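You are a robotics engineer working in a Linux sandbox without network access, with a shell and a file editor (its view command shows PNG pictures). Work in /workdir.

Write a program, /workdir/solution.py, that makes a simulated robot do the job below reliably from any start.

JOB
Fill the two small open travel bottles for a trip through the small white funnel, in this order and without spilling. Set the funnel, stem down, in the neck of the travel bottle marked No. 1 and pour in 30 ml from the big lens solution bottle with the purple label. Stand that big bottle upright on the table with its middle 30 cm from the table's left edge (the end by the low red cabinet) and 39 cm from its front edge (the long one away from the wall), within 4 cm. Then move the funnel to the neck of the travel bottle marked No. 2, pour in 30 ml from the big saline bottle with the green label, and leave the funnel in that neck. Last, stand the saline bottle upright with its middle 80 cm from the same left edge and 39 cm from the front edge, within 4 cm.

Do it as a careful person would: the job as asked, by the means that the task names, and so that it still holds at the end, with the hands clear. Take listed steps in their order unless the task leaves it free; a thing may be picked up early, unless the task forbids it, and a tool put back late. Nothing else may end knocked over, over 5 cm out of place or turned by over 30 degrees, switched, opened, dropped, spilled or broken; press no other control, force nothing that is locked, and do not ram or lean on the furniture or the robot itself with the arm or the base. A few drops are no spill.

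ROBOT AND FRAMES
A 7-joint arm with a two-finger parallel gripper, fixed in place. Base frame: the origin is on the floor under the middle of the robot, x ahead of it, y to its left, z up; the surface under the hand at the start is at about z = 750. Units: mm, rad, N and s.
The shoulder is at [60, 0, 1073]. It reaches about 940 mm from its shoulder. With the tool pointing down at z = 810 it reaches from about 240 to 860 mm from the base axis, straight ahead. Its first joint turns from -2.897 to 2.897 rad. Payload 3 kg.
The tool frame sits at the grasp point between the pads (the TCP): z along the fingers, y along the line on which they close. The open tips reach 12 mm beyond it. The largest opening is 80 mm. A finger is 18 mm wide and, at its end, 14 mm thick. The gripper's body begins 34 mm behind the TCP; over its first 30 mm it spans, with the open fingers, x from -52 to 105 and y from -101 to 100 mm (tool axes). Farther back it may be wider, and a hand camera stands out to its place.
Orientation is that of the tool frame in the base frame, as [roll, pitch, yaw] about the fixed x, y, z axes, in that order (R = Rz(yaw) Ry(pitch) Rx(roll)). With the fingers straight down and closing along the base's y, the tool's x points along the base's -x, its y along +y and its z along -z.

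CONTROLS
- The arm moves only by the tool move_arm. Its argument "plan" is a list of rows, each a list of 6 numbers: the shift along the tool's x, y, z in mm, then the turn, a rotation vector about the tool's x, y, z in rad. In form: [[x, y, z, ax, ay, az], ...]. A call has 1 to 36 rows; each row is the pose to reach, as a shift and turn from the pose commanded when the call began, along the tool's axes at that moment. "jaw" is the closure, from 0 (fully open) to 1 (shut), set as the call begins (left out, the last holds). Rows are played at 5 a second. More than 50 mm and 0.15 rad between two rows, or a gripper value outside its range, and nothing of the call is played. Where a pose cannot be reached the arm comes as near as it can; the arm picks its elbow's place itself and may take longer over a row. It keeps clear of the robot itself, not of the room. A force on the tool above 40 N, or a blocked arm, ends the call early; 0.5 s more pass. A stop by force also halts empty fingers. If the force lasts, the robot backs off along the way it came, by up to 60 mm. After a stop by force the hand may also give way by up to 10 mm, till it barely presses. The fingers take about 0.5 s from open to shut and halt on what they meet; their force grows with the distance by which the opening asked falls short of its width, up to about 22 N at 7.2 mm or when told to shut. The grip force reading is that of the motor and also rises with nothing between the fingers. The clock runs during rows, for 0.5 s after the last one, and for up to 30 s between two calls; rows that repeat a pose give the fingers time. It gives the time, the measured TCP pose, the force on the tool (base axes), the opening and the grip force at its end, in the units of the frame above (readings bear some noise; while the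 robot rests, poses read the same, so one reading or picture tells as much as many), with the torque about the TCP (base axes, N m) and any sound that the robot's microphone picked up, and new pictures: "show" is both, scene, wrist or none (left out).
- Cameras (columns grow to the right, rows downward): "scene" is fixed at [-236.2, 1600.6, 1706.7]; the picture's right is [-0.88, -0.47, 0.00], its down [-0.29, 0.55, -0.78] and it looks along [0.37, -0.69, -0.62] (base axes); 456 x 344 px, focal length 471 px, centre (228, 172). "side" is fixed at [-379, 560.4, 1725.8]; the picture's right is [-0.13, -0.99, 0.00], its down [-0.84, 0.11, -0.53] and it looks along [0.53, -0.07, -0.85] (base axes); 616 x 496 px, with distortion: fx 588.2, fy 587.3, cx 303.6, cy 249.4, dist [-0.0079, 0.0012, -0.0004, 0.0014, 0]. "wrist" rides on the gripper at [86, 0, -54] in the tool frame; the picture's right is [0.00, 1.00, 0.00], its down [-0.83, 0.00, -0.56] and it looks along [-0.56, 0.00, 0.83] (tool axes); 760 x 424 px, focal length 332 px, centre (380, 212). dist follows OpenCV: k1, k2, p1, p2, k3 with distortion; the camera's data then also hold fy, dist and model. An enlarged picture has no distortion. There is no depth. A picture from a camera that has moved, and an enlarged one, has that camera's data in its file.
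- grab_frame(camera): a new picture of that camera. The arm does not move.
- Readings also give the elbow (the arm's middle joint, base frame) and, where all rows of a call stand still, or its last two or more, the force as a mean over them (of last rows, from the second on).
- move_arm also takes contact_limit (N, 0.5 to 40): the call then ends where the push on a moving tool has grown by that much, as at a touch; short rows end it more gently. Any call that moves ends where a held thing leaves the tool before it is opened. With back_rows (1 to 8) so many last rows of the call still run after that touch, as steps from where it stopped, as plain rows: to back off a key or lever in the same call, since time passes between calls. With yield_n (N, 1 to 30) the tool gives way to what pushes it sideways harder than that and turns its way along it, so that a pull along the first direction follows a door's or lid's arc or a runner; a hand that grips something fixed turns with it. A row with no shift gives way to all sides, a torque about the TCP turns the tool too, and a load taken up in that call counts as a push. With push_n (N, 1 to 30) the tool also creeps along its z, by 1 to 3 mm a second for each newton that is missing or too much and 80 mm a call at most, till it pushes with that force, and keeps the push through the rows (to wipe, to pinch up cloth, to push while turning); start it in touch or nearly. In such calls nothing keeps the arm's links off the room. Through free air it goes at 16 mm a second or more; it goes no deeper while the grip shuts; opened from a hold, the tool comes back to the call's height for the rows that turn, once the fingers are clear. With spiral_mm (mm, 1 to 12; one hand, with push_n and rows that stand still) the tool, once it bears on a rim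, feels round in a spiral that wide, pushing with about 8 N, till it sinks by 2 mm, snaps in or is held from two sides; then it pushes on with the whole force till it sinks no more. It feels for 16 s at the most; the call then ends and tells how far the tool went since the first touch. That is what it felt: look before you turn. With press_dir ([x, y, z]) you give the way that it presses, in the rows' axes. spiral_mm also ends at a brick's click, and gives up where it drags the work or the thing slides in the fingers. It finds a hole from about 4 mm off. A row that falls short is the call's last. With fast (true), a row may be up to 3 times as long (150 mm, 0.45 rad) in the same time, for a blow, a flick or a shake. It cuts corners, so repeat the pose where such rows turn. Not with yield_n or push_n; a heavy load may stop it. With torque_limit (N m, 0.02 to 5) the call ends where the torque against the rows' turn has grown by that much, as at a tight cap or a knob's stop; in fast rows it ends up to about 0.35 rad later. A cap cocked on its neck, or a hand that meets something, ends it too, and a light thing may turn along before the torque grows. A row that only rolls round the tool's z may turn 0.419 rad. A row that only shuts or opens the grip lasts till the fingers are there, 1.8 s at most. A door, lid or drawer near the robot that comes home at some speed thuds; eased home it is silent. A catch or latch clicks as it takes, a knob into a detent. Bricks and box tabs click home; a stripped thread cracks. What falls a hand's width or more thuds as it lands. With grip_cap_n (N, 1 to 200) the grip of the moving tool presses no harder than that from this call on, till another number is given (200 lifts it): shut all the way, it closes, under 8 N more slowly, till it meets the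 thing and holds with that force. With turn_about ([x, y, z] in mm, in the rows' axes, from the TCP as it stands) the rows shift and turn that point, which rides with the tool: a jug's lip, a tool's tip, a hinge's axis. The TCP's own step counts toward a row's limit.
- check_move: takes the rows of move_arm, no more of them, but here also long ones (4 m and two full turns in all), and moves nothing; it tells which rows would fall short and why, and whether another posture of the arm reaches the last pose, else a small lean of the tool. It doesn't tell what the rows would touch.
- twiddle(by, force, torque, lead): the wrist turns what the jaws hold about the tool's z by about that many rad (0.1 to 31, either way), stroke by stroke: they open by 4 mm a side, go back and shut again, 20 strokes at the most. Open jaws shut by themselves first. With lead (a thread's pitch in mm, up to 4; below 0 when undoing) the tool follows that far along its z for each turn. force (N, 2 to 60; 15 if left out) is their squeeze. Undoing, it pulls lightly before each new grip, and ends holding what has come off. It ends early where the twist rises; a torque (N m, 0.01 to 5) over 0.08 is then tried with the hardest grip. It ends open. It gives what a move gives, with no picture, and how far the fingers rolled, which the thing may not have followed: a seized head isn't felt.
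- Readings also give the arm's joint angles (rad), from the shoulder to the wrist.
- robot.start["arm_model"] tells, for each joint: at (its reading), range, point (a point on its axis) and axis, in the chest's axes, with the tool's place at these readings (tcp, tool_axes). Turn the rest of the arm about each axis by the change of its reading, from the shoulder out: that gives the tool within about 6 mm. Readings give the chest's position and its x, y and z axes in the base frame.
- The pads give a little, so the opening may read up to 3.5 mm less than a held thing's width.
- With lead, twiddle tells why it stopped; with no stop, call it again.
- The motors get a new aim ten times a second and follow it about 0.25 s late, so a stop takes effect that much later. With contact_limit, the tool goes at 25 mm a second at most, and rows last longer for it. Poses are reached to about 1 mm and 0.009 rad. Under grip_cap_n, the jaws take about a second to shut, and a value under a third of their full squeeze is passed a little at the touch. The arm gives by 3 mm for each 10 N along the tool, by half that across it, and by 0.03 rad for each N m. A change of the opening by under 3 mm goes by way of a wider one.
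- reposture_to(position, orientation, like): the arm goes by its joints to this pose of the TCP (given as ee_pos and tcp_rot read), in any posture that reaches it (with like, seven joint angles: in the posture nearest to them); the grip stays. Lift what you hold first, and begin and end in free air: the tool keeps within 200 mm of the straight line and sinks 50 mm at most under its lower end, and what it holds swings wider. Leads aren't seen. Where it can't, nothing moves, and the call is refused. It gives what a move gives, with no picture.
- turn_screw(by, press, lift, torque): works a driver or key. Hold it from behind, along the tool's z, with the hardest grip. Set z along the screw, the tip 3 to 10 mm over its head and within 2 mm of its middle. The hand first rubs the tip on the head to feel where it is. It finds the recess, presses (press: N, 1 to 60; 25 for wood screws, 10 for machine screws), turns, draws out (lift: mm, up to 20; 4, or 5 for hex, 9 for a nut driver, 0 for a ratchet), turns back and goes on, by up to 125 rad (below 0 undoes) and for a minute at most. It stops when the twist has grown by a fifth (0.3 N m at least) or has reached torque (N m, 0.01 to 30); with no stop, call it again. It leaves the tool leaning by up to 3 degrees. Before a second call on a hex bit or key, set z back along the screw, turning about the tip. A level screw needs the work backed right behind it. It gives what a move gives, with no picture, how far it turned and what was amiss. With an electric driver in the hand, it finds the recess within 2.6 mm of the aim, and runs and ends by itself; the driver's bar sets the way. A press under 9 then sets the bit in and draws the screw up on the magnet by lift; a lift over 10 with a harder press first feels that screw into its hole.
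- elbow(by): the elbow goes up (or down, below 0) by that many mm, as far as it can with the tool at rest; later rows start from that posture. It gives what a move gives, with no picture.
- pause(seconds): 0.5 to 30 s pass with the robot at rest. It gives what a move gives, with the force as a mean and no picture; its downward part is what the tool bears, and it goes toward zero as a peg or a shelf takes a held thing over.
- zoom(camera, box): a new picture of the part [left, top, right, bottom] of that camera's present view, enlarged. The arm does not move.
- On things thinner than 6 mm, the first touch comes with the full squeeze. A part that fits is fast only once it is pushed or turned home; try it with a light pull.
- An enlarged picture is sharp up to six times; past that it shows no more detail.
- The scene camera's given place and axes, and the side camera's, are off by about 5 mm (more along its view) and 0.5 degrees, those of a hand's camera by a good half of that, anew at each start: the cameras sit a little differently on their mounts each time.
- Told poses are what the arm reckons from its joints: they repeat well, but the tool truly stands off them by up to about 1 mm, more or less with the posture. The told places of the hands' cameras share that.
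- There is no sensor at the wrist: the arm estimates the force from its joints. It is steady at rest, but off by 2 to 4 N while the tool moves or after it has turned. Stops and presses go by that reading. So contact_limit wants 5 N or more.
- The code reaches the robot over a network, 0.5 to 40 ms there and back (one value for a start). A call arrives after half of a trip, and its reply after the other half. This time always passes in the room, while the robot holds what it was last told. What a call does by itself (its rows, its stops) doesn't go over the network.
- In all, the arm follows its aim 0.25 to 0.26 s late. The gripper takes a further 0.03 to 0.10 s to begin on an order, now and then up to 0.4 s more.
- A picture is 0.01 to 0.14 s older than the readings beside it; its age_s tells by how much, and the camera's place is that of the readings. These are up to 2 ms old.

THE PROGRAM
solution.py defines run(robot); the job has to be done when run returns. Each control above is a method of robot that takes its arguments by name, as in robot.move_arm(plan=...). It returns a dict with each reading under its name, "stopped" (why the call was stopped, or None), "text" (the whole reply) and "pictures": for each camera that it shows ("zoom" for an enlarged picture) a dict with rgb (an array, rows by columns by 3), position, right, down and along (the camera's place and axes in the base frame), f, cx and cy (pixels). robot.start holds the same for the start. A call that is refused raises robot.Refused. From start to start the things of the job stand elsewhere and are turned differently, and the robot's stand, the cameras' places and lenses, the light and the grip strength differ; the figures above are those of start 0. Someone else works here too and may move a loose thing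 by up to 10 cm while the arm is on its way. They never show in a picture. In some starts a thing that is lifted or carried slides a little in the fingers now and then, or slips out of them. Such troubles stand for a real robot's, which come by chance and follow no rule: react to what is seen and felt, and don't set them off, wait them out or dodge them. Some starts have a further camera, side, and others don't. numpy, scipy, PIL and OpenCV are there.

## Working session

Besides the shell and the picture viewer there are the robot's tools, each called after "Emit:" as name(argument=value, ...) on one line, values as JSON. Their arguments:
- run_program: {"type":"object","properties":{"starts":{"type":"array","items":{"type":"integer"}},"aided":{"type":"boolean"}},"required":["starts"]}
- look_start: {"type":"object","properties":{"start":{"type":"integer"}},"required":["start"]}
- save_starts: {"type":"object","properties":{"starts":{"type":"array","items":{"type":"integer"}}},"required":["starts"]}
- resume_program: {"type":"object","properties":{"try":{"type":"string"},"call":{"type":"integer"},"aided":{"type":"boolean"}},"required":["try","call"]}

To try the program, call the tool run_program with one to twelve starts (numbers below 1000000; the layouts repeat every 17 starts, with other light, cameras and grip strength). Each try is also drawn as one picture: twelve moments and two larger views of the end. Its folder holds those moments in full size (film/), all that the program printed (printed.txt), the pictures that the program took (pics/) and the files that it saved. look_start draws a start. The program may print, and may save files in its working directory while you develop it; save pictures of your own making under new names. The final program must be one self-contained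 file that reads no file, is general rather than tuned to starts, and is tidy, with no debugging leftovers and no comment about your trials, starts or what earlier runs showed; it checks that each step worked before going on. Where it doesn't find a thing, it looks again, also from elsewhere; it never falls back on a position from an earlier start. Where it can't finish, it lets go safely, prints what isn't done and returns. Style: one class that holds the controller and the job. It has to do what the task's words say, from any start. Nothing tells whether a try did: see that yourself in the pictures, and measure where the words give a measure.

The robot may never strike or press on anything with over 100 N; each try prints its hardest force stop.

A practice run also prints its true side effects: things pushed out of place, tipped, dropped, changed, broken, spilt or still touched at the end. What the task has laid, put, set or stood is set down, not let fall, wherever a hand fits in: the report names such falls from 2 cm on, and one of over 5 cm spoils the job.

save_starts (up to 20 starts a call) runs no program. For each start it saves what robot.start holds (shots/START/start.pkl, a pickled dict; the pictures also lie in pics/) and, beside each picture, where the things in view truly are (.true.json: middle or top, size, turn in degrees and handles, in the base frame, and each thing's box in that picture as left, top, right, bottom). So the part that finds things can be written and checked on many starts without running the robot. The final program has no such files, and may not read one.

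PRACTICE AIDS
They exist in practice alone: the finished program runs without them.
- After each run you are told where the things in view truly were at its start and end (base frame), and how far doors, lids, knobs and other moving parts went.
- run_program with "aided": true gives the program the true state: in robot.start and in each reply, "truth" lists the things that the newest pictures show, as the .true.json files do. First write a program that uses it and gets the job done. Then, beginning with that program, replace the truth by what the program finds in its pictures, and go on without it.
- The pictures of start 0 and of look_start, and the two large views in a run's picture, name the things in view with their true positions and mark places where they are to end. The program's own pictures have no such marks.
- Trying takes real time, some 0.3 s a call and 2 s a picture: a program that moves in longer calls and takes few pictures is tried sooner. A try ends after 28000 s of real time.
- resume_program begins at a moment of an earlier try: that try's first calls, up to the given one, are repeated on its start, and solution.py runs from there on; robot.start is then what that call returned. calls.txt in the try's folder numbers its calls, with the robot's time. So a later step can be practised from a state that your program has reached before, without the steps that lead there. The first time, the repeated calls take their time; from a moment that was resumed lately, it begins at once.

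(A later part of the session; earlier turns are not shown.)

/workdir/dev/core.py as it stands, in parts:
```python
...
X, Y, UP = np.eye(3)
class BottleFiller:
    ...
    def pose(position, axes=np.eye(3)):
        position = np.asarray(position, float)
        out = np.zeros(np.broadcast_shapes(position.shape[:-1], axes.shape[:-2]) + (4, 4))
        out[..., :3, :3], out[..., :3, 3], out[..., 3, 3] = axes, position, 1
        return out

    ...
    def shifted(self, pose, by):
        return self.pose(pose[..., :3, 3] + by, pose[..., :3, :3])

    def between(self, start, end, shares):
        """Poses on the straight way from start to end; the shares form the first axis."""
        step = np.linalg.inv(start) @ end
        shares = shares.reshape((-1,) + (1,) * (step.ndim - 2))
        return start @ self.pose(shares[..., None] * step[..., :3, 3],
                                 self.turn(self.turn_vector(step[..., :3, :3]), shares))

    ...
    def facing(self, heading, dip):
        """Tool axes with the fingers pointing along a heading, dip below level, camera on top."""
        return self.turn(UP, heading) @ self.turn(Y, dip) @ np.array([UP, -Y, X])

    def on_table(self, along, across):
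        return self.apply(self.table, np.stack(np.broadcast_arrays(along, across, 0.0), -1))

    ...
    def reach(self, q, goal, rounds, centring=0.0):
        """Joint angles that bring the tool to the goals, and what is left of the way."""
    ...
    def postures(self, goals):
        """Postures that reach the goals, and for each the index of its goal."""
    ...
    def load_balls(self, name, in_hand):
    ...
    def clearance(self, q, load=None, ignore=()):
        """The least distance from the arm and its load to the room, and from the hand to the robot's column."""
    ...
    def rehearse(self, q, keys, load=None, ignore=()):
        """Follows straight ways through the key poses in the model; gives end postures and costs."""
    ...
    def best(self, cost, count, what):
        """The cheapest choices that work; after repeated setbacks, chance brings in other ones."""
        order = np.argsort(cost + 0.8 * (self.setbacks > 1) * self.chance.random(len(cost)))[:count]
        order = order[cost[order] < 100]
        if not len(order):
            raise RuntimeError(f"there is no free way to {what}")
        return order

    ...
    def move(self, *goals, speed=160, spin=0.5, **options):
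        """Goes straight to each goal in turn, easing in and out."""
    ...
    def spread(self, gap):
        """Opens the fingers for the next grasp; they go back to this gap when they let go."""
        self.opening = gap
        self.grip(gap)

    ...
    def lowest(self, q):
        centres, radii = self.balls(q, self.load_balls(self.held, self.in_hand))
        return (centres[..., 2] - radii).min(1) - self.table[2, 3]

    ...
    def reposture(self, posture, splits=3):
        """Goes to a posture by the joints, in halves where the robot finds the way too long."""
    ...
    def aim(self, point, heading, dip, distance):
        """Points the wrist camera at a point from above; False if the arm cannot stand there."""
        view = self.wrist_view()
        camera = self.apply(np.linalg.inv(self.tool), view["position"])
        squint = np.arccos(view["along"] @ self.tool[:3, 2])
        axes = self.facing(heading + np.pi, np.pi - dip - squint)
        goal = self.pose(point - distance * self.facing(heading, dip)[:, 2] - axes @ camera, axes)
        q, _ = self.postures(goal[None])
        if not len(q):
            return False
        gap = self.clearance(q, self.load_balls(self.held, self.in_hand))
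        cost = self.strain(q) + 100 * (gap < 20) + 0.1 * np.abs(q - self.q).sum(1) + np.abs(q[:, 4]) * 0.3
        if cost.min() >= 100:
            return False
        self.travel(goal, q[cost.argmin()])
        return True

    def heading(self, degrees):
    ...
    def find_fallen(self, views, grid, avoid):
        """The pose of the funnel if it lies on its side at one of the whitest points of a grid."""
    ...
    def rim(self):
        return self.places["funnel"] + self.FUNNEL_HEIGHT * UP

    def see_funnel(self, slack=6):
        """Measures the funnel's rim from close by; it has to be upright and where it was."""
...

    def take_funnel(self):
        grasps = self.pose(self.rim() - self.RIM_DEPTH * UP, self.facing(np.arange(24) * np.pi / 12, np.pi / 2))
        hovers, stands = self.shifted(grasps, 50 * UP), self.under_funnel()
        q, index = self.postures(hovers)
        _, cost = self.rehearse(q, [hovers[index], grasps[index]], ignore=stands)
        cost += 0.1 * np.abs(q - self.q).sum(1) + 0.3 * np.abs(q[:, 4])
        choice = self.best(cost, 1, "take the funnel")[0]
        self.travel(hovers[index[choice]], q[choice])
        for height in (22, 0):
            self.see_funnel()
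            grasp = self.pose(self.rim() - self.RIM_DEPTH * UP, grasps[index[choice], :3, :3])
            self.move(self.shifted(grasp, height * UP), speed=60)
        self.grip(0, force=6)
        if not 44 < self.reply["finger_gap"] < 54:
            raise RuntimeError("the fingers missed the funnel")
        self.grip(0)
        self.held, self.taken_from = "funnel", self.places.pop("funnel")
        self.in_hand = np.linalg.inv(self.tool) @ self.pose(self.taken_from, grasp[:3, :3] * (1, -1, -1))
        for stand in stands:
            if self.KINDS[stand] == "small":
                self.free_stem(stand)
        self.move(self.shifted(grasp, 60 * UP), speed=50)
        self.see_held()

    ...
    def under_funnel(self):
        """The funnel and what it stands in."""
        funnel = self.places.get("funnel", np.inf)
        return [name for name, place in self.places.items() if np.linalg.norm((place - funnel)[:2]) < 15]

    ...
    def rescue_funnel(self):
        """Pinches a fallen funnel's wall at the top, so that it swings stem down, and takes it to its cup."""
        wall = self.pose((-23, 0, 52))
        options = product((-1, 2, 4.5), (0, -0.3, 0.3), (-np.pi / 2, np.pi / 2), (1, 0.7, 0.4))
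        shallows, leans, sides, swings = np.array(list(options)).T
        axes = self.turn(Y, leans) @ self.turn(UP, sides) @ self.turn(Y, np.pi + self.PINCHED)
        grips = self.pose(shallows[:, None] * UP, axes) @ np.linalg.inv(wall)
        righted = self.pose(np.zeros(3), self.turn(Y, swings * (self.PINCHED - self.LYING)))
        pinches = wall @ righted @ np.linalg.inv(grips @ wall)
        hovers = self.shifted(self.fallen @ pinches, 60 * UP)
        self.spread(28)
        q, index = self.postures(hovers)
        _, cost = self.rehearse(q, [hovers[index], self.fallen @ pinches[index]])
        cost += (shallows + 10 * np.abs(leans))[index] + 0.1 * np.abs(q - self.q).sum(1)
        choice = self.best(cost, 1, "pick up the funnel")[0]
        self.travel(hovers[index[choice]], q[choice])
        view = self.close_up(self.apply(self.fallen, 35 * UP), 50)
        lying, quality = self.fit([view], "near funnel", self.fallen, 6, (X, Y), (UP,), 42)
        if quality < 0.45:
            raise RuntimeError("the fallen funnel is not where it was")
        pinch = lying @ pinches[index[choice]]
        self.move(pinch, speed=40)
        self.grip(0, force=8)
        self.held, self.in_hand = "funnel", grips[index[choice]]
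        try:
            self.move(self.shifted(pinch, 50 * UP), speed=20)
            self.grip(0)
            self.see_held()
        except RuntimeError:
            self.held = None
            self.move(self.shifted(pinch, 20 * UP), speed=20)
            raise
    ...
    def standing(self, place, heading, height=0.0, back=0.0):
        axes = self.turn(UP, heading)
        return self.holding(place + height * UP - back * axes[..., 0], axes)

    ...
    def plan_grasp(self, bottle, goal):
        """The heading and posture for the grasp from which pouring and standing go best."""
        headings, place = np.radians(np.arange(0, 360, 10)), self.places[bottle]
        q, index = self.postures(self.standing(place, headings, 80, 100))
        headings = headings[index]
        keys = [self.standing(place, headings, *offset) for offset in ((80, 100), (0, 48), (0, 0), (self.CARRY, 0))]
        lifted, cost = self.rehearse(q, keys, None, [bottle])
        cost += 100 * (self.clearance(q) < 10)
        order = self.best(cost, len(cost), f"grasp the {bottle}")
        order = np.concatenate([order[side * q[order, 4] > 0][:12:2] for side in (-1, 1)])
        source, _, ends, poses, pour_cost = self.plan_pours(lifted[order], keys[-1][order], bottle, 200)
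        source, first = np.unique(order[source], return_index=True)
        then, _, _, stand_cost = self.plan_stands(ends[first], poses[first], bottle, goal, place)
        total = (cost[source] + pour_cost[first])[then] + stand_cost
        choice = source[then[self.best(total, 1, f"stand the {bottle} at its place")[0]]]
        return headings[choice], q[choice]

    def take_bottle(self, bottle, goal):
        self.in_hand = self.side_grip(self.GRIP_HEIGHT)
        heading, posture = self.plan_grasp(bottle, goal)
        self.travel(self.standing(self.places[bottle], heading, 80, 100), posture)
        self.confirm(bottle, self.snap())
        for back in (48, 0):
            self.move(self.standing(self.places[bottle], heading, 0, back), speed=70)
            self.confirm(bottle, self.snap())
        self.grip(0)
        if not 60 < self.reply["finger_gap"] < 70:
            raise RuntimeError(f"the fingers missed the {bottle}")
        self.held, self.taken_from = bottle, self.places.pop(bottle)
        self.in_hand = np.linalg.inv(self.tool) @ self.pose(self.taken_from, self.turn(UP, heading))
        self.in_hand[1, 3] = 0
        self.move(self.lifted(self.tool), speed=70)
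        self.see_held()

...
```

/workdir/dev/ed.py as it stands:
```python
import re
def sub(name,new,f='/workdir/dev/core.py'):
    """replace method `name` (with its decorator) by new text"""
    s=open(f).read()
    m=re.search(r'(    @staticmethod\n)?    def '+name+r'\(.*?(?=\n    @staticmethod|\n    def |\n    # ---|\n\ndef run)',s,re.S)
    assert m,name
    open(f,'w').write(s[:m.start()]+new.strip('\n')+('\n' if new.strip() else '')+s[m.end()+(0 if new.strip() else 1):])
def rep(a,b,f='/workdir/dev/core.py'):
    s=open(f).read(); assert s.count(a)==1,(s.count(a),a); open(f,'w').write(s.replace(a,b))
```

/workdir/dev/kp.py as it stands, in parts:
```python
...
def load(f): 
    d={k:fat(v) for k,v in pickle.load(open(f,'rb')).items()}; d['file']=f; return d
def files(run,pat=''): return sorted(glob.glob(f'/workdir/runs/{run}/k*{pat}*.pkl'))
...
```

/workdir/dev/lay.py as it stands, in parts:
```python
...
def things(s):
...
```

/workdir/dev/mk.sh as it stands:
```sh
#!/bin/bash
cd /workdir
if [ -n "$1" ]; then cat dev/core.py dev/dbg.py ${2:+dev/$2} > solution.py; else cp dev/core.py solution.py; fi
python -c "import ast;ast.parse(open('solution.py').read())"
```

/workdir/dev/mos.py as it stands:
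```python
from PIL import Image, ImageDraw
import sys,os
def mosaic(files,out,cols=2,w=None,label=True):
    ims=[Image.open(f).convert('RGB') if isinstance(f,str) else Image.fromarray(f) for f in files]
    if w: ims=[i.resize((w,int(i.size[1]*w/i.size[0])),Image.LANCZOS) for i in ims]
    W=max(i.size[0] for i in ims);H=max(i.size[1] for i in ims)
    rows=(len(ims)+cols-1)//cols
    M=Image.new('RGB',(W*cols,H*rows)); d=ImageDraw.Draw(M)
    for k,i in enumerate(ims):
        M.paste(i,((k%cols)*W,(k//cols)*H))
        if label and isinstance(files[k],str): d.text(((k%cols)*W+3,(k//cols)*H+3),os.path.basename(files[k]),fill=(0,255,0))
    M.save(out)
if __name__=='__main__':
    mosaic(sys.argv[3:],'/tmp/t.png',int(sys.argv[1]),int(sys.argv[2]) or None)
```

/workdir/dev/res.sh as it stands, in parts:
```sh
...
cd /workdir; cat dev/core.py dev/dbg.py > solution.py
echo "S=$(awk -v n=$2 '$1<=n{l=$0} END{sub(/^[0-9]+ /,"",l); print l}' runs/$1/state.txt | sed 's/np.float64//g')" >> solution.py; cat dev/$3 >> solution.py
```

```bash
cd /workdir; cp dev/core.py dev/core_v6.py; grep -v "fit funnel 6\|purple\|fit big\|fit small 6" runs/033_start54/log.txt | sed -n 8,48p | cut -c1-200;  grep -v "fit funnel 6\|purple\|fit big\|fit small 6" runs/034_start56/log.txt | grep -E "grip|held|best" | head -8 | cut -c1-200
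```

```text
[5 110s]   truth microfibre cloth [697. 283. 753.] yaw None tilt None
[16 130s] fit cup 6 q 0.45 moved [0.7 0.4 0. ] tilt 0.0 | err [ 0.4 -0.3 -1. ] 0
[16 130s] FOUND True {'cupp': [550.0, 145.0, 0.0], 'lense': [330.0, 229.0, 0.0], 'salie': [794.0, 199.0, 0.0], 'trav1': [436.0, 262.0, 0.0], 'trav2': [572.0, 258.0, 0.0]}
[17 137s] grip 28 27.5 0.1 at [ 337.2  520.  1060. ] [0.5, 2.4, 0.5]
[17 137s] best pick up the funnel 447 feasible 226 min 1.64
[17 137s] SETBACK Traceback (most recent call last):
  File "solution.py", line 1340, in work
    self.rescue_funnel()
    ~~~~~~~~~~~~~~~~~~^^
  File "solution.py", line 988, in rescue_funnel
    self.travel(hovers[index[choice]], q[choice])
    ~~~~~~~~~~~^^^^^^^^^^^^^^^^^^^^^^^^^^^^^^^^^^
  File "solution.py", line 317, in travel
    raise RuntimeError("there is no free way for the arm")
RuntimeError: there is no free way for the arm

[19 140s] grip 28 27.5 0.0 at [ 337.2  520.  1060. ] [0.6, 2.0, 0.4]
[20 142s] grip 80 79.6 0.1 at [ 337.2  520.  1060. ] [0.7, 1.8, 0.5]
[33 166s] fit cup 6 q 0.54 moved [-0.2 -0.3  0. ] tilt 0.0 | err [ 0.2 -0.5 -1. ] 0
[33 166s] FOUND True {'cupp': [550.0, 145.0, 0.0], 'lense': [330.0, 229.0, 0.0], 'salie': [794.0, 199.0, 0.0], 'trav1': [436.0, 262.0, 0.0], 'trav2': [572.0, 257.0, 0.0]}
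[34 173s] grip 28 27.9 0.0 at [ 334.8  521.6 1060.7] [-0.3, 2.8, 1.5]
[34 173s] best pick up the funnel 449 feasible 229 min 1.62
[37 178s] fit near funnel 1 q 0.75 moved [-0.3  0.   0. ] tilt 69.3 | err [-0.2  0.7 -1.4] 70
[39 184s] grip 0 6.4 9.2 at [306.2 506.4 796.8] [-2.1, 3.1, 7.8]
[41 190s] grip 0 5.7 6.8 at [304.8 505.4 839. ] [-0.1, 4.4, 1.1]
[42 190s] held funnel q 62 62 40 25 62 24 63 18 13 15 11 25 14 12 12 22 grip [ -0.2 -11.6  54.8] swing 0.8 d 7.5 tilt 58.6 | err [ 0.4  0.1 -0.8] 59
[42 190s] best carry the funnel 48 feasible 13 min 5.99
[47 208s] grip 0 5.7 6.2 at [172.9 447.6 807.2] [0.6, -1.9, -0.2]
[48 210s] grip 9.7 9.5 0.0 at [172.6 448.5 807.1] [1.2, -1.7, -0.2]
[49 212s] grip 28 27.5 0.1 at [172.5 447.9 807.1] [0.2, -2.2, -0.2]
[51 216s] grip 80 79.6 0.0 at [155.2 419.6 856.1] [0.2, -1.2, -0.3]
[51 216s] best take the funnel 168 feasible 165 min 0.46
[53 220s]   truth small funnel [185. 468. 782.] yaw -18.0 tilt 1
[53 220s] fit near funnel 1 q 0.90 moved [0.9 1.8 0.4] tilt 0.9 | err [-0.1 -0.1 -0.7] 1
[55 222s] fit near funnel 1 q 0.84 moved [ 0.6  0.7 -0.3] tilt 0.8 | err [ 0.2 -0.2 -1. ] 1
[57 228s] grip 0 49.9 4.8 at [185.3 467.9 805.3] [-2.2, 1.0, 0.8]
[58 229s] grip 0 47.1 37.4 at [185.3 467.9 805.3] [-2.1, 1.0, 0.9]
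[60 232s] held funnel q 81 81 81 81 81 81 grip [-0.   0.1 52.2] swing -0.7 d 0.5 tilt 0.6 | err [ 0.  -0.2 -1. ] 1
[60 232s] best carry the funnel 48 feasible 9 min 2.63
[64 238s] fit small 1 q 0.62 moved [-0.1 -0.   0. ] tilt 0.0 | err [ 0.  -0.3 -1. ] 0
[67 240s] held funnel q 82 82 82 82 82 82 grip [ 0.1  0.2 52.1] swing -0.7 d 0.2 tilt 0.2 | err [ 0.1 -0.4 -1.1] 0
[3 130s] grip 80 80.1 0.0 at [ 508.6  160.3 1021.1] [1.0, 2.2, -1.5]
[15 156s] grip 28 28.4 0.2 at [ 556.9   26.8 1059.5] [1.4, 3.1, 0.4]
[15 156s] best pick up the funnel 452 feasible 367 min 0.20
[20 169s] grip 0 14.7 5.7 at [502.7 138.4 794.6] [-0.2, 0.0, 4.2]
[22 176s] grip 0 5.1 36.6 at [501.8 139.2 842.7] [0.4, -1.4, 0.7]
[23 176s] held funnel q 71 71 19 30 71 71 24 23 49 22 13 41 17 19 15 29 grip [ 1.7 -8.6 57.9] swing -0.5 d 5.2 tilt 30.7 | err [-1.1  0.2  0.8] 30
[23 176s] best carry the funnel 48 feasible 13 min 2.44
[28 194s] grip 0 5.5 5.7 at [429.  112.4 810. ] [-0.7, -0.2, -0.2]
```

```bash
cd /workdir; dev/py <<'E'
from kp import *
S=eval([l for l in open('/workdir/runs/033_start54/state.txt') if l.startswith('17 ')][-1].split(' ',1)[1].replace('np.float64',''))
d=load(files('033_start54','over')[0]); B.table=d['table']; B.mount=np.array(S['mount']); B.places={k:np.array(v) for k,v in S['places'].items()}; B.tool=d['tool']
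grid=B.on_table(np.arange(100,1130,4),np.arange(20,515,4)[:,None])
B.fallen=B.find_fallen(d['views'],grid,[(p,48) for n,p in B.places.items() if B.KINDS[n]=='big'])
qs,_=B.postures(B.tool[None]); print(qs)
B.grip=lambda *a,**k:None
def travel(goal,posture):
    self=B; print('goal',goal[:3,3],goal[:3,2],posture); load=None
    end, cost = self.rehearse(self.q[None], [self.tool, goal], load); print('straight',cost,np.abs(end-posture).max())
    for height in np.arange(0, 301, 50) + self.BIG_HEIGHT + 60:
        ends = np.array([self.q, posture])
        lifts = np.maximum(0, height - self.lowest(ends))[:, None] * UP
        tops = self.shifted(np.array([self.tool, goal]), lifts)
        ends, error = self.reach(ends, tops, 12)
        print(height,lifts[:,2],error*100,self.clearance(np.linspace(*ends, 24), load).round()[::3],ends[1])
    raise KeyError
B.travel=travel
for q in qs[:3]:
    B.q=q
    try: B.rescue_funnel()
    except KeyError: pass
E
```

```text
[[ 0.6   0.    0.53  2.2  -0.44  0.65 -2.15]
 [ 0.5   0.    0.63  2.2  -0.44  0.65 -2.14]
 [ 0.95  0.    0.17  2.2  -0.44  0.65 -2.15]
 [ 0.69  0.    0.43  2.2  -0.44  0.65 -2.15]
 [ 1.33  0.   -0.21  2.2  -0.43  0.65 -2.15]
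 [ 1.11  0.    0.01  2.2  -0.43  0.65 -2.15]
 [ 1.53  0.   -0.41  2.2  -0.43  0.65 -2.15]]
goal [305.77 506.21 852.7 ] [ 0.19  0.37 -0.91] [ 0.61  0.42  0.36  2.29 -1.25  0.07 -0.52]
straight [0.54] 0.3524986729839733
217.0 [  0.   134.78] [0. 0.] [181. 179. 171. 160. 148. 140. 136. 136.] [ 0.01  0.06  1.08  2.43 -0.22  0.25 -1.38]
267.0 [  0.   184.78] [0. 0.] [181. 190. 195. 193. 188. 183. 179. 174.] [-0.07 -0.17  1.2   2.39  0.34  0.4  -1.78]
317.0 [ 19.13 234.78] [0. 0.] [181. 190. 199. 209. 212. 212. 212. 212.] [ 0.03 -0.3   1.08  2.32  0.46  0.57 -1.86]
367.0 [ 69.13 284.78] [0. 0.] [200. 204. 209. 210. 213. 213. 213. 213.] [ 0.07 -0.37  0.99  2.24  0.48  0.71 -1.87]
417.0 [119.13 334.78] [0. 0.] [219. 230. 237. 243. 247. 250. 243. 247.] [ 0.09 -0.4   0.92  2.15  0.46  0.84 -1.86]
467.0 [169.13 384.78] [0. 0.] [241. 246. 250. 254. 257. 260. 261. 261.] [ 0.09 -0.42  0.88  2.04  0.44  0.97 -1.84]
517.0 [219.13 434.78] [0. 0.] [267. 270. 273. 280. 286. 288. 288. 287.] [ 0.07 -0.41  0.86  1.91  0.41  1.09 -1.82]
goal [305.77 506.21 852.7 ] [ 0.19  0.37 -0.91] [ 0.43  0.46  0.54  2.28 -1.36  0.14 -0.46]
straight [0.85] 0.42348092178773283
217.0 [  0.   134.78] [0. 0.] [181. 177. 168. 157. 144. 136. 133. 135.] [-0.16  0.1   1.25  2.43 -0.33  0.26 -1.3 ]
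267.0 [  0.   184.78] [0. 0.] [181. 189. 193. 191. 185. 181. 177. 173.] [-0.05 -0.17  1.18  2.39  0.33  0.4  -1.77]
317.0 [ 19.13 234.78] [0. 0.] [181. 190. 199. 209. 211. 211. 211. 212.] [ 0.03 -0.29  1.07  2.32  0.45  0.56 -1.86]
367.0 [ 69.13 284.78] [0. 0.] [200. 202. 206. 210. 212. 212. 212. 212.] [ 0.07 -0.36  0.98  2.24  0.47  0.71 -1.87]
417.0 [119.13 334.78] [0. 0.] [219. 228. 235. 239. 243. 246. 242. 245.] [ 0.09 -0.4   0.92  2.15  0.46  0.84 -1.86]
467.0 [169.13 384.78] [0. 0.] [241. 245. 249. 253. 256. 258. 260. 261.] [ 0.09 -0.42  0.88  2.04  0.44  0.97 -1.84]
517.0 [219.13 434.78] [0. 0.] [267. 269. 272. 279. 283. 285. 286. 285.] [ 0.07 -0.4   0.86  1.91  0.41  1.09 -1.82]
goal [305.77 506.21 852.7 ] [ 0.19  0.37 -0.91] [ 0.61  0.42  0.36  2.29 -1.25  0.07 -0.52]
straight [0.35] 0.80504739705196
217.0 [  0.   134.78] [0. 0.] [181. 178. 170. 159. 147. 139. 135. 135.] [ 0.01  0.06  1.08  2.43 -0.22  0.25 -1.38]
267.0 [  0.   184.78] [0. 0.] [181. 190. 197. 196. 192. 187. 182. 176.] [-0.07 -0.17  1.2   2.39  0.34  0.4  -1.78]
317.0 [ 19.13 234.78] [0. 0.] [181. 190. 200. 210. 214. 214. 213. 213.] [ 0.03 -0.3   1.08  2.32  0.46  0.57 -1.86]
367.0 [ 69.13 284.78] [0. 0.] [200. 207. 214. 216. 224. 226. 223. 214.] [ 0.07 -0.37  0.99  2.24  0.48  0.71 -1.87]
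417.0 [119.13 334.78] [0. 0.] [219. 235. 243. 252. 257. 254. 252. 251.] [ 0.09 -0.4   0.92  2.15  0.46  0.84 -1.86]
467.0 [169.13 384.78] [0. 0.] [241. 247. 253. 258. 262. 265. 265. 263.] [ 0.09 -0.42  0.88  2.04  0.44  0.97 -1.84]
517.0 [219.13 434.78] [0. 0.] [267. 274. 280. 285. 291. 296. 299. 292.] [ 0.07 -0.41  0.86  1.91  0.41  1.09 -1.82]
```

```bash
cd /workdir; dev/py <<'E'
from ed import *
sub('travel','''
    def travel(self, goals, postures):
        """Goes to the first pose and posture that can be reached, straight or by the joints above all things.

        Gives the index of that pose.
        """
        load = self.load_balls(self.held, self.in_hand)
        for index, (goal, posture) in enumerate(zip(goals, postures)):
            end, cost = self.rehearse(self.q[None], [self.tool, goal], load)
            if cost[0] < 2 and np.abs(end - posture).max() < 0.7:
                self.move(goal, speed=240, spin=0.7)
                return index
            for height in np.arange(0, 301, 50) + self.BIG_HEIGHT + 60:
                ends = np.array([self.q, posture])
                lifts = np.maximum(0, height - self.lowest(ends))[:, None] * UP
                tops = self.shifted(np.array([self.tool, goal]), lifts)
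                ends, error = self.reach(ends, tops, 12)
                if error.max() < 0.01 and self.clearance(np.linspace(*ends, 24), load).min() > 50:
                    if lifts[0].any():
                        self.move(tops[0])
                    self.reposture(ends[1])
                    self.move(goal)
                    return index
        raise RuntimeError("there is no free way for the arm")
''')
rep('''        if cost.min() >= 100:
            return False
        self.travel(goal, q[cost.argmin()])
        return True
''','''        if cost.min() >= 100:
            return False
        self.travel([goal] * len(q), q[np.argsort(cost)[:(cost < 100).sum()]])
        return True
''')
rep('''    def take_funnel(self):
        grasps = self.pose(self.rim() - self.RIM_DEPTH * UP, self.facing(np.arange(24) * np.pi / 12, np.pi / 2))
        hovers, stands = self.shifted(grasps, 50 * UP), self.under_funnel()
        q, index = self.postures(hovers)
        _, cost = self.rehearse(q, [hovers[index], grasps[index]], ignore=stands)
        cost += 0.1 * np.abs(q - self.q).sum(1) + 0.3 * np.abs(q[:, 4])
        choice = self.best(cost, 1, "take the funnel")[0]
        self.travel(hovers[index[choice]], q[choice])
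        for height in (22, 0):
            self.see_funnel()
            grasp = self.pose(self.rim() - self.RIM_DEPTH * UP, grasps[index[choice], :3, :3])
''','''    def hover(self, grasps, costs):
        """Goes over the best of several grasps of the funnel; gives its index."""
        hovers = self.shifted(grasps, 50 * UP)
        q, index = self.postures(hovers)
        _, cost = self.rehearse(q, [hovers[index], grasps[index]], ignore=self.under_funnel())
        cost += costs[index] + 0.1 * np.abs(q - self.q).sum(1) + 0.3 * np.abs(q[:, 4])
        order = self.best(cost, 12, "take the funnel")
        return index[order[self.travel(hovers[index[order]], q[order])]]

    def take_funnel(self):
        stands, turns = self.under_funnel(), self.facing(np.arange(24) * np.pi / 12, np.pi / 2)
        axes = turns[self.hover(self.pose(self.rim() - self.RIM_DEPTH * UP, turns), np.zeros(len(turns)))]
        for height in (22, 0):
            self.see_funnel()
            grasp = self.pose(self.rim() - self.RIM_DEPTH * UP, axes)
''')
rep("self.pose(self.taken_from, grasp[:3, :3] * (1, -1, -1))","self.pose(self.taken_from, axes * (1, -1, -1))")
rep('''        hovers = self.shifted(self.fallen @ pinches, 60 * UP)
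        self.spread(28)
        q, index = self.postures(hovers)
        _, cost = self.rehearse(q, [hovers[index], self.fallen @ pinches[index]])
        cost += (shallows + 10 * np.abs(leans))[index] + 0.1 * np.abs(q - self.q).sum(1)
        choice = self.best(cost, 1, "pick up the funnel")[0]
        self.travel(hovers[index[choice]], q[choice])
''','''        self.spread(28)
        choice = self.hover(self.fallen @ pinches, shallows + 10 * np.abs(leans))
''')
rep("pinches[index[choice]]","pinches[choice]"); rep("grips[index[choice]]","grips[choice]")
rep('''        """The heading and posture for the grasp from which pouring and standing go best."""''','''        """Headings and postures for the grasps from which pouring and standing go best."""''')
rep('''        choice = source[then[self.best(total, 1, f"stand the {bottle} at its place")[0]]]
        return headings[choice], q[choice]
''','''        choices = list(dict.fromkeys(source[then[self.best(total, len(total), f"stand the {bottle} at its place")]]))
        return headings[choices], q[choices]
''')
rep('''        heading, posture = self.plan_grasp(bottle, goal)
        self.travel(self.standing(self.places[bottle], heading, 80, 100), posture)
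''','''        headings, postures = self.plan_grasp(bottle, goal)
        heading = headings[self.travel(self.standing(self.places[bottle], headings, 80, 100), postures)]
''')
E
awk 'length>120{print FILENAME": "FNR": "length}' dev/core.py; python -m pyflakes dev/core.py 2>&1 | head; dev/mk.sh d x_moved.py
```

```text
python3.13: No module named pyflakes
```

Emit:
run_program(starts=[58,59,60,61,62,63], aided=true)

```text
start 58: the program ran to its end; ended at 1012 s after 499 calls; force stops 0; side effects: none; picture: runs/035_start58/film.png
truly, at the start (base frame, mm): small funnel middle [184.0, 467.0, 782.0], turned -45.0 degrees; travel bottle middle [336.0, 523.0, 790.0], turned -3.0 degrees; lens solution bottle middle [213.0, 603.0, 828.0], turned 114.0 degrees; table top [343.0, 739.0, 750.0], turned -45.0 degrees; travel bottle middle [413.0, 432.0, 790.0], turned 90.0 degrees; saline bottle middle [447.0, 312.0, 828.0], turned 155.0 degrees; dosing cup middle [184.0, 467.0, 771.0], turned -45.0 degrees
truly, at the end (base frame, mm): small funnel middle [413.0, 431.0, 833.0], turned -180.0 degrees; travel bottle middle [335.0, 522.0, 790.0], turned -3.0 degrees; lens solution bottle middle [180.0, 817.0, 828.0], turned 165.0 degrees; table top [343.0, 739.0, 750.0], turned -45.0 degrees; travel bottle middle [413.0, 431.0, 790.0], turned 90.0 degrees; saline bottle middle [532.0, 466.0, 828.0], turned 113.0 degrees; dosing cup middle [184.0, 467.0, 771.0], turned -45.0 degrees; lens solution bottle flip lid middle [490.0, 782.0, 771.0], turned to -0.0 degrees (shut 0.0, open 150.0); travel bottle cap middle [589.0, 683.0, 761.0], turned -45.0 degrees; lens solution bottle cap middle [490.0, 782.0, 759.0], turned -45.0 degrees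; travel bottle cap middle [646.0, 627.0, 761.0], turned -45.0 degrees; saline bottle flip lid middle [434.0, 839.0, 771.0], turned to -0.0 degrees (shut 0.0, open 150.0); saline bottle cap middle [434.0, 839.0, 759.0], turned -45.0 degrees
truly, parts that move: saline bottle flip lid turns from 0 (shut) to 150 (open) degrees: -0 at the start, -0 to -0 on the way, -0 at the end; lens solution bottle flip lid turns from 0 (shut) to 150 (open) degrees: -0 at the start, -0 to -0 on the way, -0 at the end
Setback: the funnel is not where it should be
Setback: the travel bottle No. 1 is not where it was
Setback: the lens solution bottle is not where it was
Setback: the funnel is not to be seen in the bottle's neck
Setback: the funnel is not where it should be
Setback: the travel bottle No. 2 is not where it was
Setback: the saline bottle is not where it was
Setback: the funnel is not to be seen in the bottle's neck
filled [29.5 29.6]

start 59: the program ran to its end; ended at 826 s after 413 calls; force stops 0; side effects: none; picture: runs/035_start59/film.png
truly, at the start (base frame, mm): small funnel middle [219.0, 431.0, 782.0], turned -45.0 degrees; travel bottle middle [345.0, 557.0, 790.0], turned -59.0 degrees; lens solution bottle middle [221.0, 640.0, 828.0], turned -67.0 degrees; table top [378.0, 704.0, 750.0], turned -45.0 degrees; travel bottle middle [420.0, 458.0, 790.0], turned -50.0 degrees; saline bottle middle [455.0, 358.0, 828.0], turned -168.0 degrees
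truly, at the end (base frame, mm): small funnel middle [420.0, 458.0, 837.0], turned 89.0 degrees; travel bottle middle [345.0, 557.0, 790.0], turned -58.0 degrees; lens solution bottle middle [215.0, 787.0, 828.0], turned -25.0 degrees; table top [378.0, 704.0, 750.0], turned -45.0 degrees; travel bottle middle [420.0, 458.0, 790.0], turned -50.0 degrees; saline bottle middle [565.0, 432.0, 828.0], turned -90.0 degrees; dosing cup middle [219.0, 431.0, 771.0], turned -45.0 degrees; travel bottle cap middle [620.0, 705.0, 761.0], turned -45.0 degrees
truly, parts that move: saline bottle flip lid turns from 0 (shut) to 150 (open) degrees: -0 at the start, -0 to -0 on the way, -0 at the end; lens solution bottle flip lid turns from 0 (shut) to 150 (open) degrees: -0 at the start, -0 to -0 on the way, -0 at the end
Setback: the funnel is not where it should be
Setback: the travel bottle No. 1 is not where it was
Setback: the lens solution bottle is not where it was
Setback: the funnel is not where it should be
Setback: the travel bottle No. 2 is not where it was
Setback: the saline bottle is not where it was
Setback: the funnel is not to be seen in the bottle's neck
filled [29.8 29.2]

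start 60: the program ran to its end; ended at 856 s after 432 calls; force stops 0; side effects: none; picture: runs/035_start60/film.png
truly, at the start (base frame, mm): small funnel middle [254.0, 467.0, 782.0], turned -45.0 degrees; travel bottle middle [279.0, 694.0, 790.0], turned 34.0 degrees; lens solution bottle middle [189.0, 762.0, 828.0], turned 114.0 degrees; table top [413.0, 739.0, 750.0], turned -45.0 degrees; travel bottle middle [416.0, 567.0, 790.0], turned -142.0 degrees; saline bottle middle [491.0, 427.0, 828.0], turned -139.0 degrees; dosing cup middle [254.0, 467.0, 771.0], turned -45.0 degrees
truly, at the end (base frame, mm): small funnel middle [416.0, 567.0, 833.0], turned 98.0 degrees; travel bottle middle [279.0, 694.0, 790.0], turned 35.0 degrees; lens solution bottle middle [233.0, 819.0, 828.0], turned 84.0 degrees; table top [413.0, 739.0, 750.0], turned -45.0 degrees; travel bottle middle [416.0, 567.0, 790.0], turned -142.0 degrees; saline bottle middle [603.0, 466.0, 828.0], turned -141.0 degrees; dosing cup middle [263.0, 468.0, 771.0], turned -47.0 degrees; travel bottle cap middle [656.0, 741.0, 761.0], turned -45.0 degrees
truly, parts that move: saline bottle flip lid turns from 0 (shut) to 150 (open) degrees: -0 at the start, -0 to -0 on the way, -0 at the end; lens solution bottle flip lid turns from 0 (shut) to 150 (open) degrees: -0 at the start, -0 to -0 on the way, -0 at the end
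Setback: the funnel is not where it should be
Setback: the travel bottle No. 1 is not where it was
Setback: the arm was stopped: stopped in row 14: the held thing left the tool; the commanded pose is now the measured one
Setback: the funnel is not where it should be
Setback: the lens solution bottle is not where it was
Setback: the funnel is not where it should be
Setback: the travel bottle No. 2 is not where it was
Setback: the saline bottle is not where it was
filled [29.6 29.4]

start 61: the program ran to its end; ended at 307 s after 171 calls; force stops 0; side effects: solution is still touched; picture: runs/035_start61/film.png
truly, at the start (base frame, mm): small funnel middle [184.0, 467.0, 782.0], turned -45.0 degrees; travel bottle middle [189.0, 627.0, 790.0], turned 59.0 degrees; lens solution bottle middle [93.0, 687.0, 828.0], turned -45.0 degrees; table top [343.0, 739.0, 750.0], turned -45.0 degrees; travel bottle middle [295.0, 507.0, 790.0], turned 78.0 degrees; saline bottle middle [337.0, 404.0, 828.0], turned 99.0 degrees; dosing cup middle [184.0, 467.0, 771.0], turned -45.0 degrees
truly, at the end (base frame, mm): small funnel middle [189.0, 627.0, 833.0], turned 0.0 degrees; travel bottle middle [189.0, 627.0, 790.0], turned 60.0 degrees; lens solution bottle middle [-112.0, 763.0, 962.0], turned -51.0 degrees; table top [343.0, 739.0, 750.0], turned -45.0 degrees; travel bottle middle [295.0, 507.0, 790.0], turned 78.0 degrees; saline bottle middle [337.0, 404.0, 828.0], turned 99.0 degrees
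truly, parts that move: saline bottle flip lid turns from 0 (shut) to 150 (open) degrees: -0 at the start, -0 to -0 on the way, -0 at the end; lens solution bottle flip lid turns from 0 (shut) to 150 (open) degrees: -0 at the start, -0 to -0 on the way, -0 at the end
Setback: the funnel is not where it should be
Setback: the travel bottle No. 1 is not where it was
Setback: the lens solution bottle is not where it was
Setback: the arm fell short of a pose
Setback: there is no free way to stand the lens solution bottle down
Setback: there is no free way to stand the lens solution bottle down
Setback: there is no free way to stand the lens solution bottle down
Setback: there is no free way to stand the lens solution bottle down
Setback: there is no free way to stand the lens solution bottle down
Setback: there is no free way to stand the lens solution bottle down
Setback: there is no free way to stand the lens solution bottle down
Setback: there is no free way to stand the lens solution bottle down
Setback: there is no free way to stand the lens solution bottle down
Setback: there is no free way to stand the lens solution bottle down
Setback: there is no free way to stand the lens solution bottle down
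Setback: there is no free way to stand the lens solution bottle down
Setback: there is no free way to stand the lens solution bottle down
Not done: travel bottle No. 1 has 0 of its 30 ml; the lens solution bottle is not at its place; travel bottle No. 2 has 0 of its 30 ml; the saline bottle is not at its place; the funnel is not in travel bottle No. 2
filled [0. 0.]

start 62: the program ran to its end; ended at 703 s after 379 calls; force stops 0; side effects: saline is still touched; picture: runs/035_start62/film.png
truly, at the start (base frame, mm): small funnel middle [184.0, 467.0, 782.0], turned -45.0 degrees; travel bottle middle [190.0, 687.0, 790.0], turned -95.0 degrees; lens solution bottle middle [84.0, 800.0, 828.0], turned 139.0 degrees; table top [343.0, 739.0, 750.0], turned -45.0 degrees; travel bottle middle [238.0, 610.0, 790.0], turned 97.0 degrees; saline bottle middle [419.0, 388.0, 828.0], turned -161.0 degrees; dosing cup middle [184.0, 467.0, 771.0], turned -45.0 degrees
truly, at the end (base frame, mm): small funnel middle [238.0, 609.0, 836.0], turned -95.0 degrees; travel bottle middle [190.0, 687.0, 790.0], turned -95.0 degrees; lens solution bottle middle [165.0, 817.0, 828.0], turned 126.0 degrees; table top [343.0, 739.0, 750.0], turned -45.0 degrees; travel bottle middle [238.0, 610.0, 790.0], turned 97.0 degrees; saline bottle middle [585.0, 575.0, 964.0], turned 167.0 degrees; travel bottle cap middle [641.0, 683.0, 761.0], turned -45.0 degrees; travel bottle cap middle [584.0, 740.0, 761.0], turned -45.0 degrees; lens case cap middle [796.0, 478.0, 783.0], turned -45.0 degrees; lens solution bottle flip lid middle [485.0, 839.0, 771.0], turned to -0.0 degrees (shut 0.0, open 150.0); lens solution bottle cap middle [485.0, 839.0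, 759.0], turned -45.0 degrees; microfibre cloth middle [697.0, 283.0, 753.0], its own corners [[576.0, 279.0, 753.0], [698.0, 166.0, 753.0], [813.0, 287.0, 753.0], [690.0, 400.0, 753.0]], 100% lying open; waste beaker middle [892.0, 432.0, 797.0], turned -45.0 degrees; saline bottle flip lid middle [429.0, 895.0, 771.0], turned to -0.0 degrees (shut 0.0, open 150.0); saline bottle cap middle [429.0, 895.0, 759.0], turned -45.0 degrees
truly, parts that move: saline bottle flip lid turns from 0 (shut) to 150 (open) degrees: -0 at the start, -0 to -0 on the way, -0 at the end; lens solution bottle flip lid turns from 0 (shut) to 150 (open) degrees: -0 at the start, -0 to -0 on the way, -0 at the end
Setback: the funnel is not where it should be
Setback: the travel bottle No. 1 is not where it was
Setback: the lens solution bottle is not where it was
Setback: the funnel is not where it should be
Setback: the travel bottle No. 2 is not where it was
Setback: the saline bottle is not where it was
Setback: the saline bottle has slid too far in the fingers
Setback: zero-size array to reduction operation minimum which has no identity
Setback: there is no free way to stand the saline bottle down
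Setback: there is no free way to stand the saline bottle down
Setback: there is no free way to stand the saline bottle down
Setback: there is no free way to stand the saline bottle down
Setback: there is no free way to stand the saline bottle down
Setback: there is no free way to stand the saline bottle down
Setback: there is no free way to stand the saline bottle down
Setback: there is no free way to stand the saline bottle down
Setback: there is no free way to stand the saline bottle down
Not done: travel bottle No. 2 has 1 of its 30 ml; the saline bottle is not at its place
filled [29.5  1.3]

start 63: the program ran to its end; ended at 897 s after 452 calls; force stops 0; side effects: none; picture: runs/035_start63/film.png
truly, at the start (base frame, mm): small funnel middle [410.0, 100.0, 782.0], turned -90.0 degrees; travel bottle middle [532.0, 101.0, 790.0], turned 18.0 degrees; lens solution bottle middle [522.0, 276.0, 828.0], turned 37.0 degrees; table top [715.0, 180.0, 750.0], turned -90.0 degrees; travel bottle middle [529.0, 15.0, 790.0], turned 61.0 degrees; saline bottle middle [466.0, -149.0, 828.0], turned -51.0 degrees; dosing cup middle [410.0, 100.0, 771.0], turned -90.0 degrees
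truly, at the end (base frame, mm): small funnel middle [529.0, 15.0, 837.0], turned 13.0 degrees; travel bottle middle [532.0, 101.0, 790.0], turned 19.0 degrees; lens solution bottle middle [656.0, 352.0, 828.0], turned -35.0 degrees; table top [715.0, 180.0, 750.0], turned -90.0 degrees; travel bottle middle [529.0, 15.0, 790.0], turned 61.0 degrees; saline bottle middle [656.0, -149.0, 828.0], turned -119.0 degrees; dosing cup middle [410.0, 100.0, 771.0], turned -90.0 degrees; travel bottle cap middle [824.0, 10.0, 761.0], turned -90.0 degrees; travel bottle cap middle [824.0, -70.0, 761.0], turned -90.0 degrees; lens solution bottle flip lid middle [824.0, 150.0, 771.0], turned to -0.0 degrees (shut 0.0, open 150.0); lens solution bottle cap middle [824.0, 150.0, 759.0], turned -90.0 degrees; saline bottle flip lid middle [824.0, 229.0, 771.0], turned to -0.0 degrees (shut 0.0, open 150.0)
truly, parts that move: lens solution bottle flip lid turns from 0 (shut) to 150 (open) degrees: -0 at the start, -0 to -0 on the way, -0 at the end; saline bottle flip lid turns from 0 (shut) to 150 (open) degrees: -0 at the start, -0 to -0 on the way, -0 at the end
Setback: the funnel is not where it should be
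Setback: the travel bottle No. 1 is not where it was
Setback: the lens solution bottle is not where it was
Setback: the funnel is not to be seen in the bottle's neck
Setback: the funnel is not where it should be
Setback: the travel bottle No. 2 is not where it was
Setback: the saline bottle is not where it was
Setback: the funnel is not to be seen in the bottle's neck
filled [29.1 29.6]
```

```bash
cd /workdir; grep -v "fit funnel 6\|purple\|fit big 6\|fit small 6\|^    " runs/035_start61/log.txt | grep -B16 -A14 -m1 "fell short" | cut -c1-210; echo ......;  grep -v "fit funnel 6\|purple\|fit big 6\|fit small 6\|^    " runs/035_start62/log.txt | grep -A75 -m1 "FAKE bsaline" | grep -v " fit " | cut -c1-210
```

```text
[135 247s] level 86.47 q 0.83 -> 289.5
[135 247s] fit funnel 1 q 0.74 moved [-2.  1.  0.] tilt 0.0 | err [-3.3  0.6  2.7] 0
[135 247s] fit funnel 1 q 0.74 moved [-2.  1.  0.] tilt 0.0 | err [-3.3  0.6  2.7] 0
[135 247s] fit funnel 1 q 0.74 moved [0. 0. 0.] tilt 0.0 | err [-3.3  0.6  2.7] 0
[136 247s] fit small 1 q 0.50 moved [1.1 0.6 0. ] tilt 0.0 | err [-0.6  0.   0.7] 0
[136 247s] level 0.33 q 0.19 -> -0.6
[136 247s] FILL 0.0 given 0.0
[136 247s] pour [15. 45.] 1.0 vol 289.5 amount 16.3 offset 1.55
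[139 260s] held big q 78 78 73 78 67 63 41 36 grip [-87.5  -1.4   5.1] swing -0.1 d 1.3 tilt 70.5 | err [-0.3 -0.4  1. ] 71
[139 260s] fit funnel 1 q 0.90 moved [0.6 0.8 0. ] tilt 0.0 | err [-0.7  0.5  2.7] 0
[144 278s]   rec 2.1:77.6 3.1:81.1 3.4:81.1 8.4:81.1 9.0:76.7 model 15.9
[144 278s] FAKE glens solution bottle ['travel bottle No. 1', 'funnel'] [-86.6  22.4   0. ]
[145 283s] SETBACK Traceback (most recent call last):
  File "solution.py", line 1496, in gauge
  File "solution.py", line 1206, in gauge
  File "solution.py", line 277, in move
RuntimeError: the arm fell short of a pose

[147 285s] held big q 78 79 79 79 67 65 37 55 grip [-87.4  -0.3   4.5] swing 0.2 d 1.2 tilt 9.5 | err [-1.3 -0.6  1.9] 9
[147 285s] best stand the lens solution bottle down 120 feasible 0 min 109.45
[147 285s] SETBACK Traceback (most recent call last):
  File "solution.py", line 1126, in choose_stand
  File "solution.py", line 1448, in best
  File "solution.py", line 248, in best
RuntimeError: there is no free way to stand the lens solution bottle down

[149 287s] held big q 79 79 78 79 67 71 33 55 grip [-87.5  -0.3   4.6] swing 0.2 d 0.1 tilt 9.4 | err [-1.3 -0.6  1.9] 9
[149 287s] best stand the lens solution bottle down 120 feasible 0 min 109.45
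[149 287s] SETBACK Traceback (most recent call last):
  File "solution.py", line 1126, in choose_stand
  File "solution.py", line 1448, in best
......
[278 523s] FAKE bsaline bottle ['saline bottle'] [ 18.3 -54.8   0. ]
[278 523s] best grasp the saline bottle 154 feasible 95 min 0.41
[278 523s] best pour from the saline bottle 526 feasible 526 min 0.05
[278 523s] best pour from the saline bottle 526 feasible 291 min 0.08
[278 523s] best stand the saline bottle at its place 1404 feasible 425 min 1.38
[283 538s]   truth kitchen scale [888. 174. 759.] yaw -45.0 tilt 0
[283 538s]   truth waste beaker [892. 432. 797.] yaw -45.0 tilt 0
[283 538s] SETBACK Traceback (most recent call last):
  File "solution.py", line 1493, in take_bottle
  File "solution.py", line 1110, in take_bottle
  File "solution.py", line 789, in confirm
RuntimeError: the saline bottle is not where it was

[285 541s] grip 80 80.1 0.1 at [504.4 253.8 917.7] [3.1, 3.4, -4.6]
[299 568s] FOUND True {'cupp': [549.0, 144.0, 0.0], 'salie': [771.0, 255.0, 0.0], 'trav1': [398.0, 304.0, 0.0], 'trav2': [486.0, 283.0, 0.0], 'lense': [289.0, 378.0, 0.0], 'funnl': [487.0, 283.0, 57.0]}
[299 568s] best grasp the saline bottle 144 feasible 88 min 0.41
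[299 568s] best pour from the saline bottle 535 feasible 535 min 0.04
[299 568s] best pour from the saline bottle 535 feasible 280 min 0.09
[299 568s] best stand the saline bottle at its place 1404 feasible 416 min 1.39
[310 591s] grip 0 66.5 24.4 at [422.9 385.2 836.7] [4.6, 2.2, -5.5]
[312 595s] held big q 18 32 31 29 36 28 86 86 grip [-116.7   -0.9    5. ] swing 0.7 d 29.7 tilt 0.8 | err [-0.7  0.2 -0.9] 0
[312 595s] best pour from the saline bottle 45 feasible 45 min 0.80
[312 595s] best pour from the saline bottle 45 feasible 22 min 0.85
[315 601s] held big q 93 93 87 93 87 72 47 34 grip [-116.8   -0.7    5.2] swing 0.6 d 0.2 tilt 9.6 | err [ 0.1 -0.  -1. ] 9
[315 601s] level 104.33 q 0.63 -> 349.5
[316 601s] level -2.27 q 0.09 -> -2.7
[316 601s] FILL 0.0 given 0.0
[316 601s] SETBACK Traceback (most recent call last):
  File "solution.py", line 1347, in work
  File "solution.py", line 1308, in serve
  File "solution.py", line 1269, in dose
RuntimeError: the saline bottle has slid too far in the fingers

[318 603s] held big q 93 93 87 93 87 73 48 35 grip [-116.8   -0.7    5.2] swing 0.6 d 0.0 tilt 9.6 | err [ 0.1 -0.  -1. ] 9
[318 603s] best stand the saline bottle down 114 feasible 58 min 0.07
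[320 606s] held big q 92 92 88 92 86 69 62 30 grip [-116.8   -0.7    6.1] swing 0.2 d 1.0 tilt 0.4 | err [-0.8  0.4 -1.4] 1
[322 609s] held big q 91 91 86 91 85 70 61 36 grip [-116.7   -0.5    6.1] swing 0.2 d 0.2 tilt 0.2 | err [-0.1  0.1 -0.6] 0
[324 613s] held big q 91 91 85 91 83 69 59 33 grip [-116.7   -0.5    6.1] swing 0.2 d 0.0 tilt 0.1 | err [-0.1  1.  -1.6] 0
[325 615s] grip 0 66.6 5.4 at [421.6 382.8 865.4] [-1.4, 0.7, -0.2]
[326 617s] grip 70.6 70.6 0.1 at [421.8 382.8 864.3] [-1.2, -0.5, -0.3]
[327 618s] grip 80 79.6 0.0 at [421.8 382.8 864.3] [-1.6, -0.6, -0.5]
[331 625s] grip 80 79.6 0.0 at [449.2 296.6 956.2] [0.5, 0.3, -0.4]
[345 651s] FOUND True {'cupp': [549.0, 144.0, 0.0], 'trav1': [398.0, 304.0, 0.0], 'trav2': [486.0, 283.0, 0.0], 'lense': [289.0, 378.0, 0.0], 'funnl': [486.0, 283.0, 57.0], 'salie': [772.0, 256.0, 0.0]}
[345 651s] best grasp the saline bottle 146 feasible 88 min 0.41
[345 651s] best pour from the saline bottle 534 feasible 534 min 0.04
[345 651s] best pour from the saline bottle 534 feasible 281 min 0.09
[345 651s] best stand the saline bottle at its place 1404 feasible 419 min 1.39
[347 662s] reposture 2 dq 0.19 [ 1.4 -0.  -0.3  2.2 -0.3  0.6 -2.6] [ 0.9  0.1 -0.2  2.2  0.5  1.2 -0.9] [ 1.1  0.1 -0.4  2.2  0.6  1.2 -0.9]
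[355 675s] grip 0 66.1 25.1 at [422.5 383.6 837.3] [0.1, -0.1, -0.8]
[357 678s] held big q 86 86 84 86 77 64 57 40 grip [-88.4   0.2   5.2] swing 0.3 d 0.9 tilt 0.4 | err [-0.4  0.8 -1.5] 0
[357 678s] best pour from the saline bottle 44 feasible 44 min 0.05
[357 678s] best pour from the saline bottle 44 feasible 23 min 0.08
[357 678s] FAKE gsaline bottle ['travel bottle No. 2', 'funnel'] [85.3 41.4  0. ]
[360 686s] held big q 93 93 80 86 75 93 59 31 grip [-88.5  -0.    4.9] swing 0.5 d 0.3 tilt 10.0 | err [ 0.   0.9 -1. ] 9
[360 686s] level 103.94 q 0.64 -> 348.2
[361 686s] level -1.19 q 0.13 -> -1.8
[361 686s] FILL 1.3 given 1.3
[361 686s] SETBACK Traceback (most recent call last):
```

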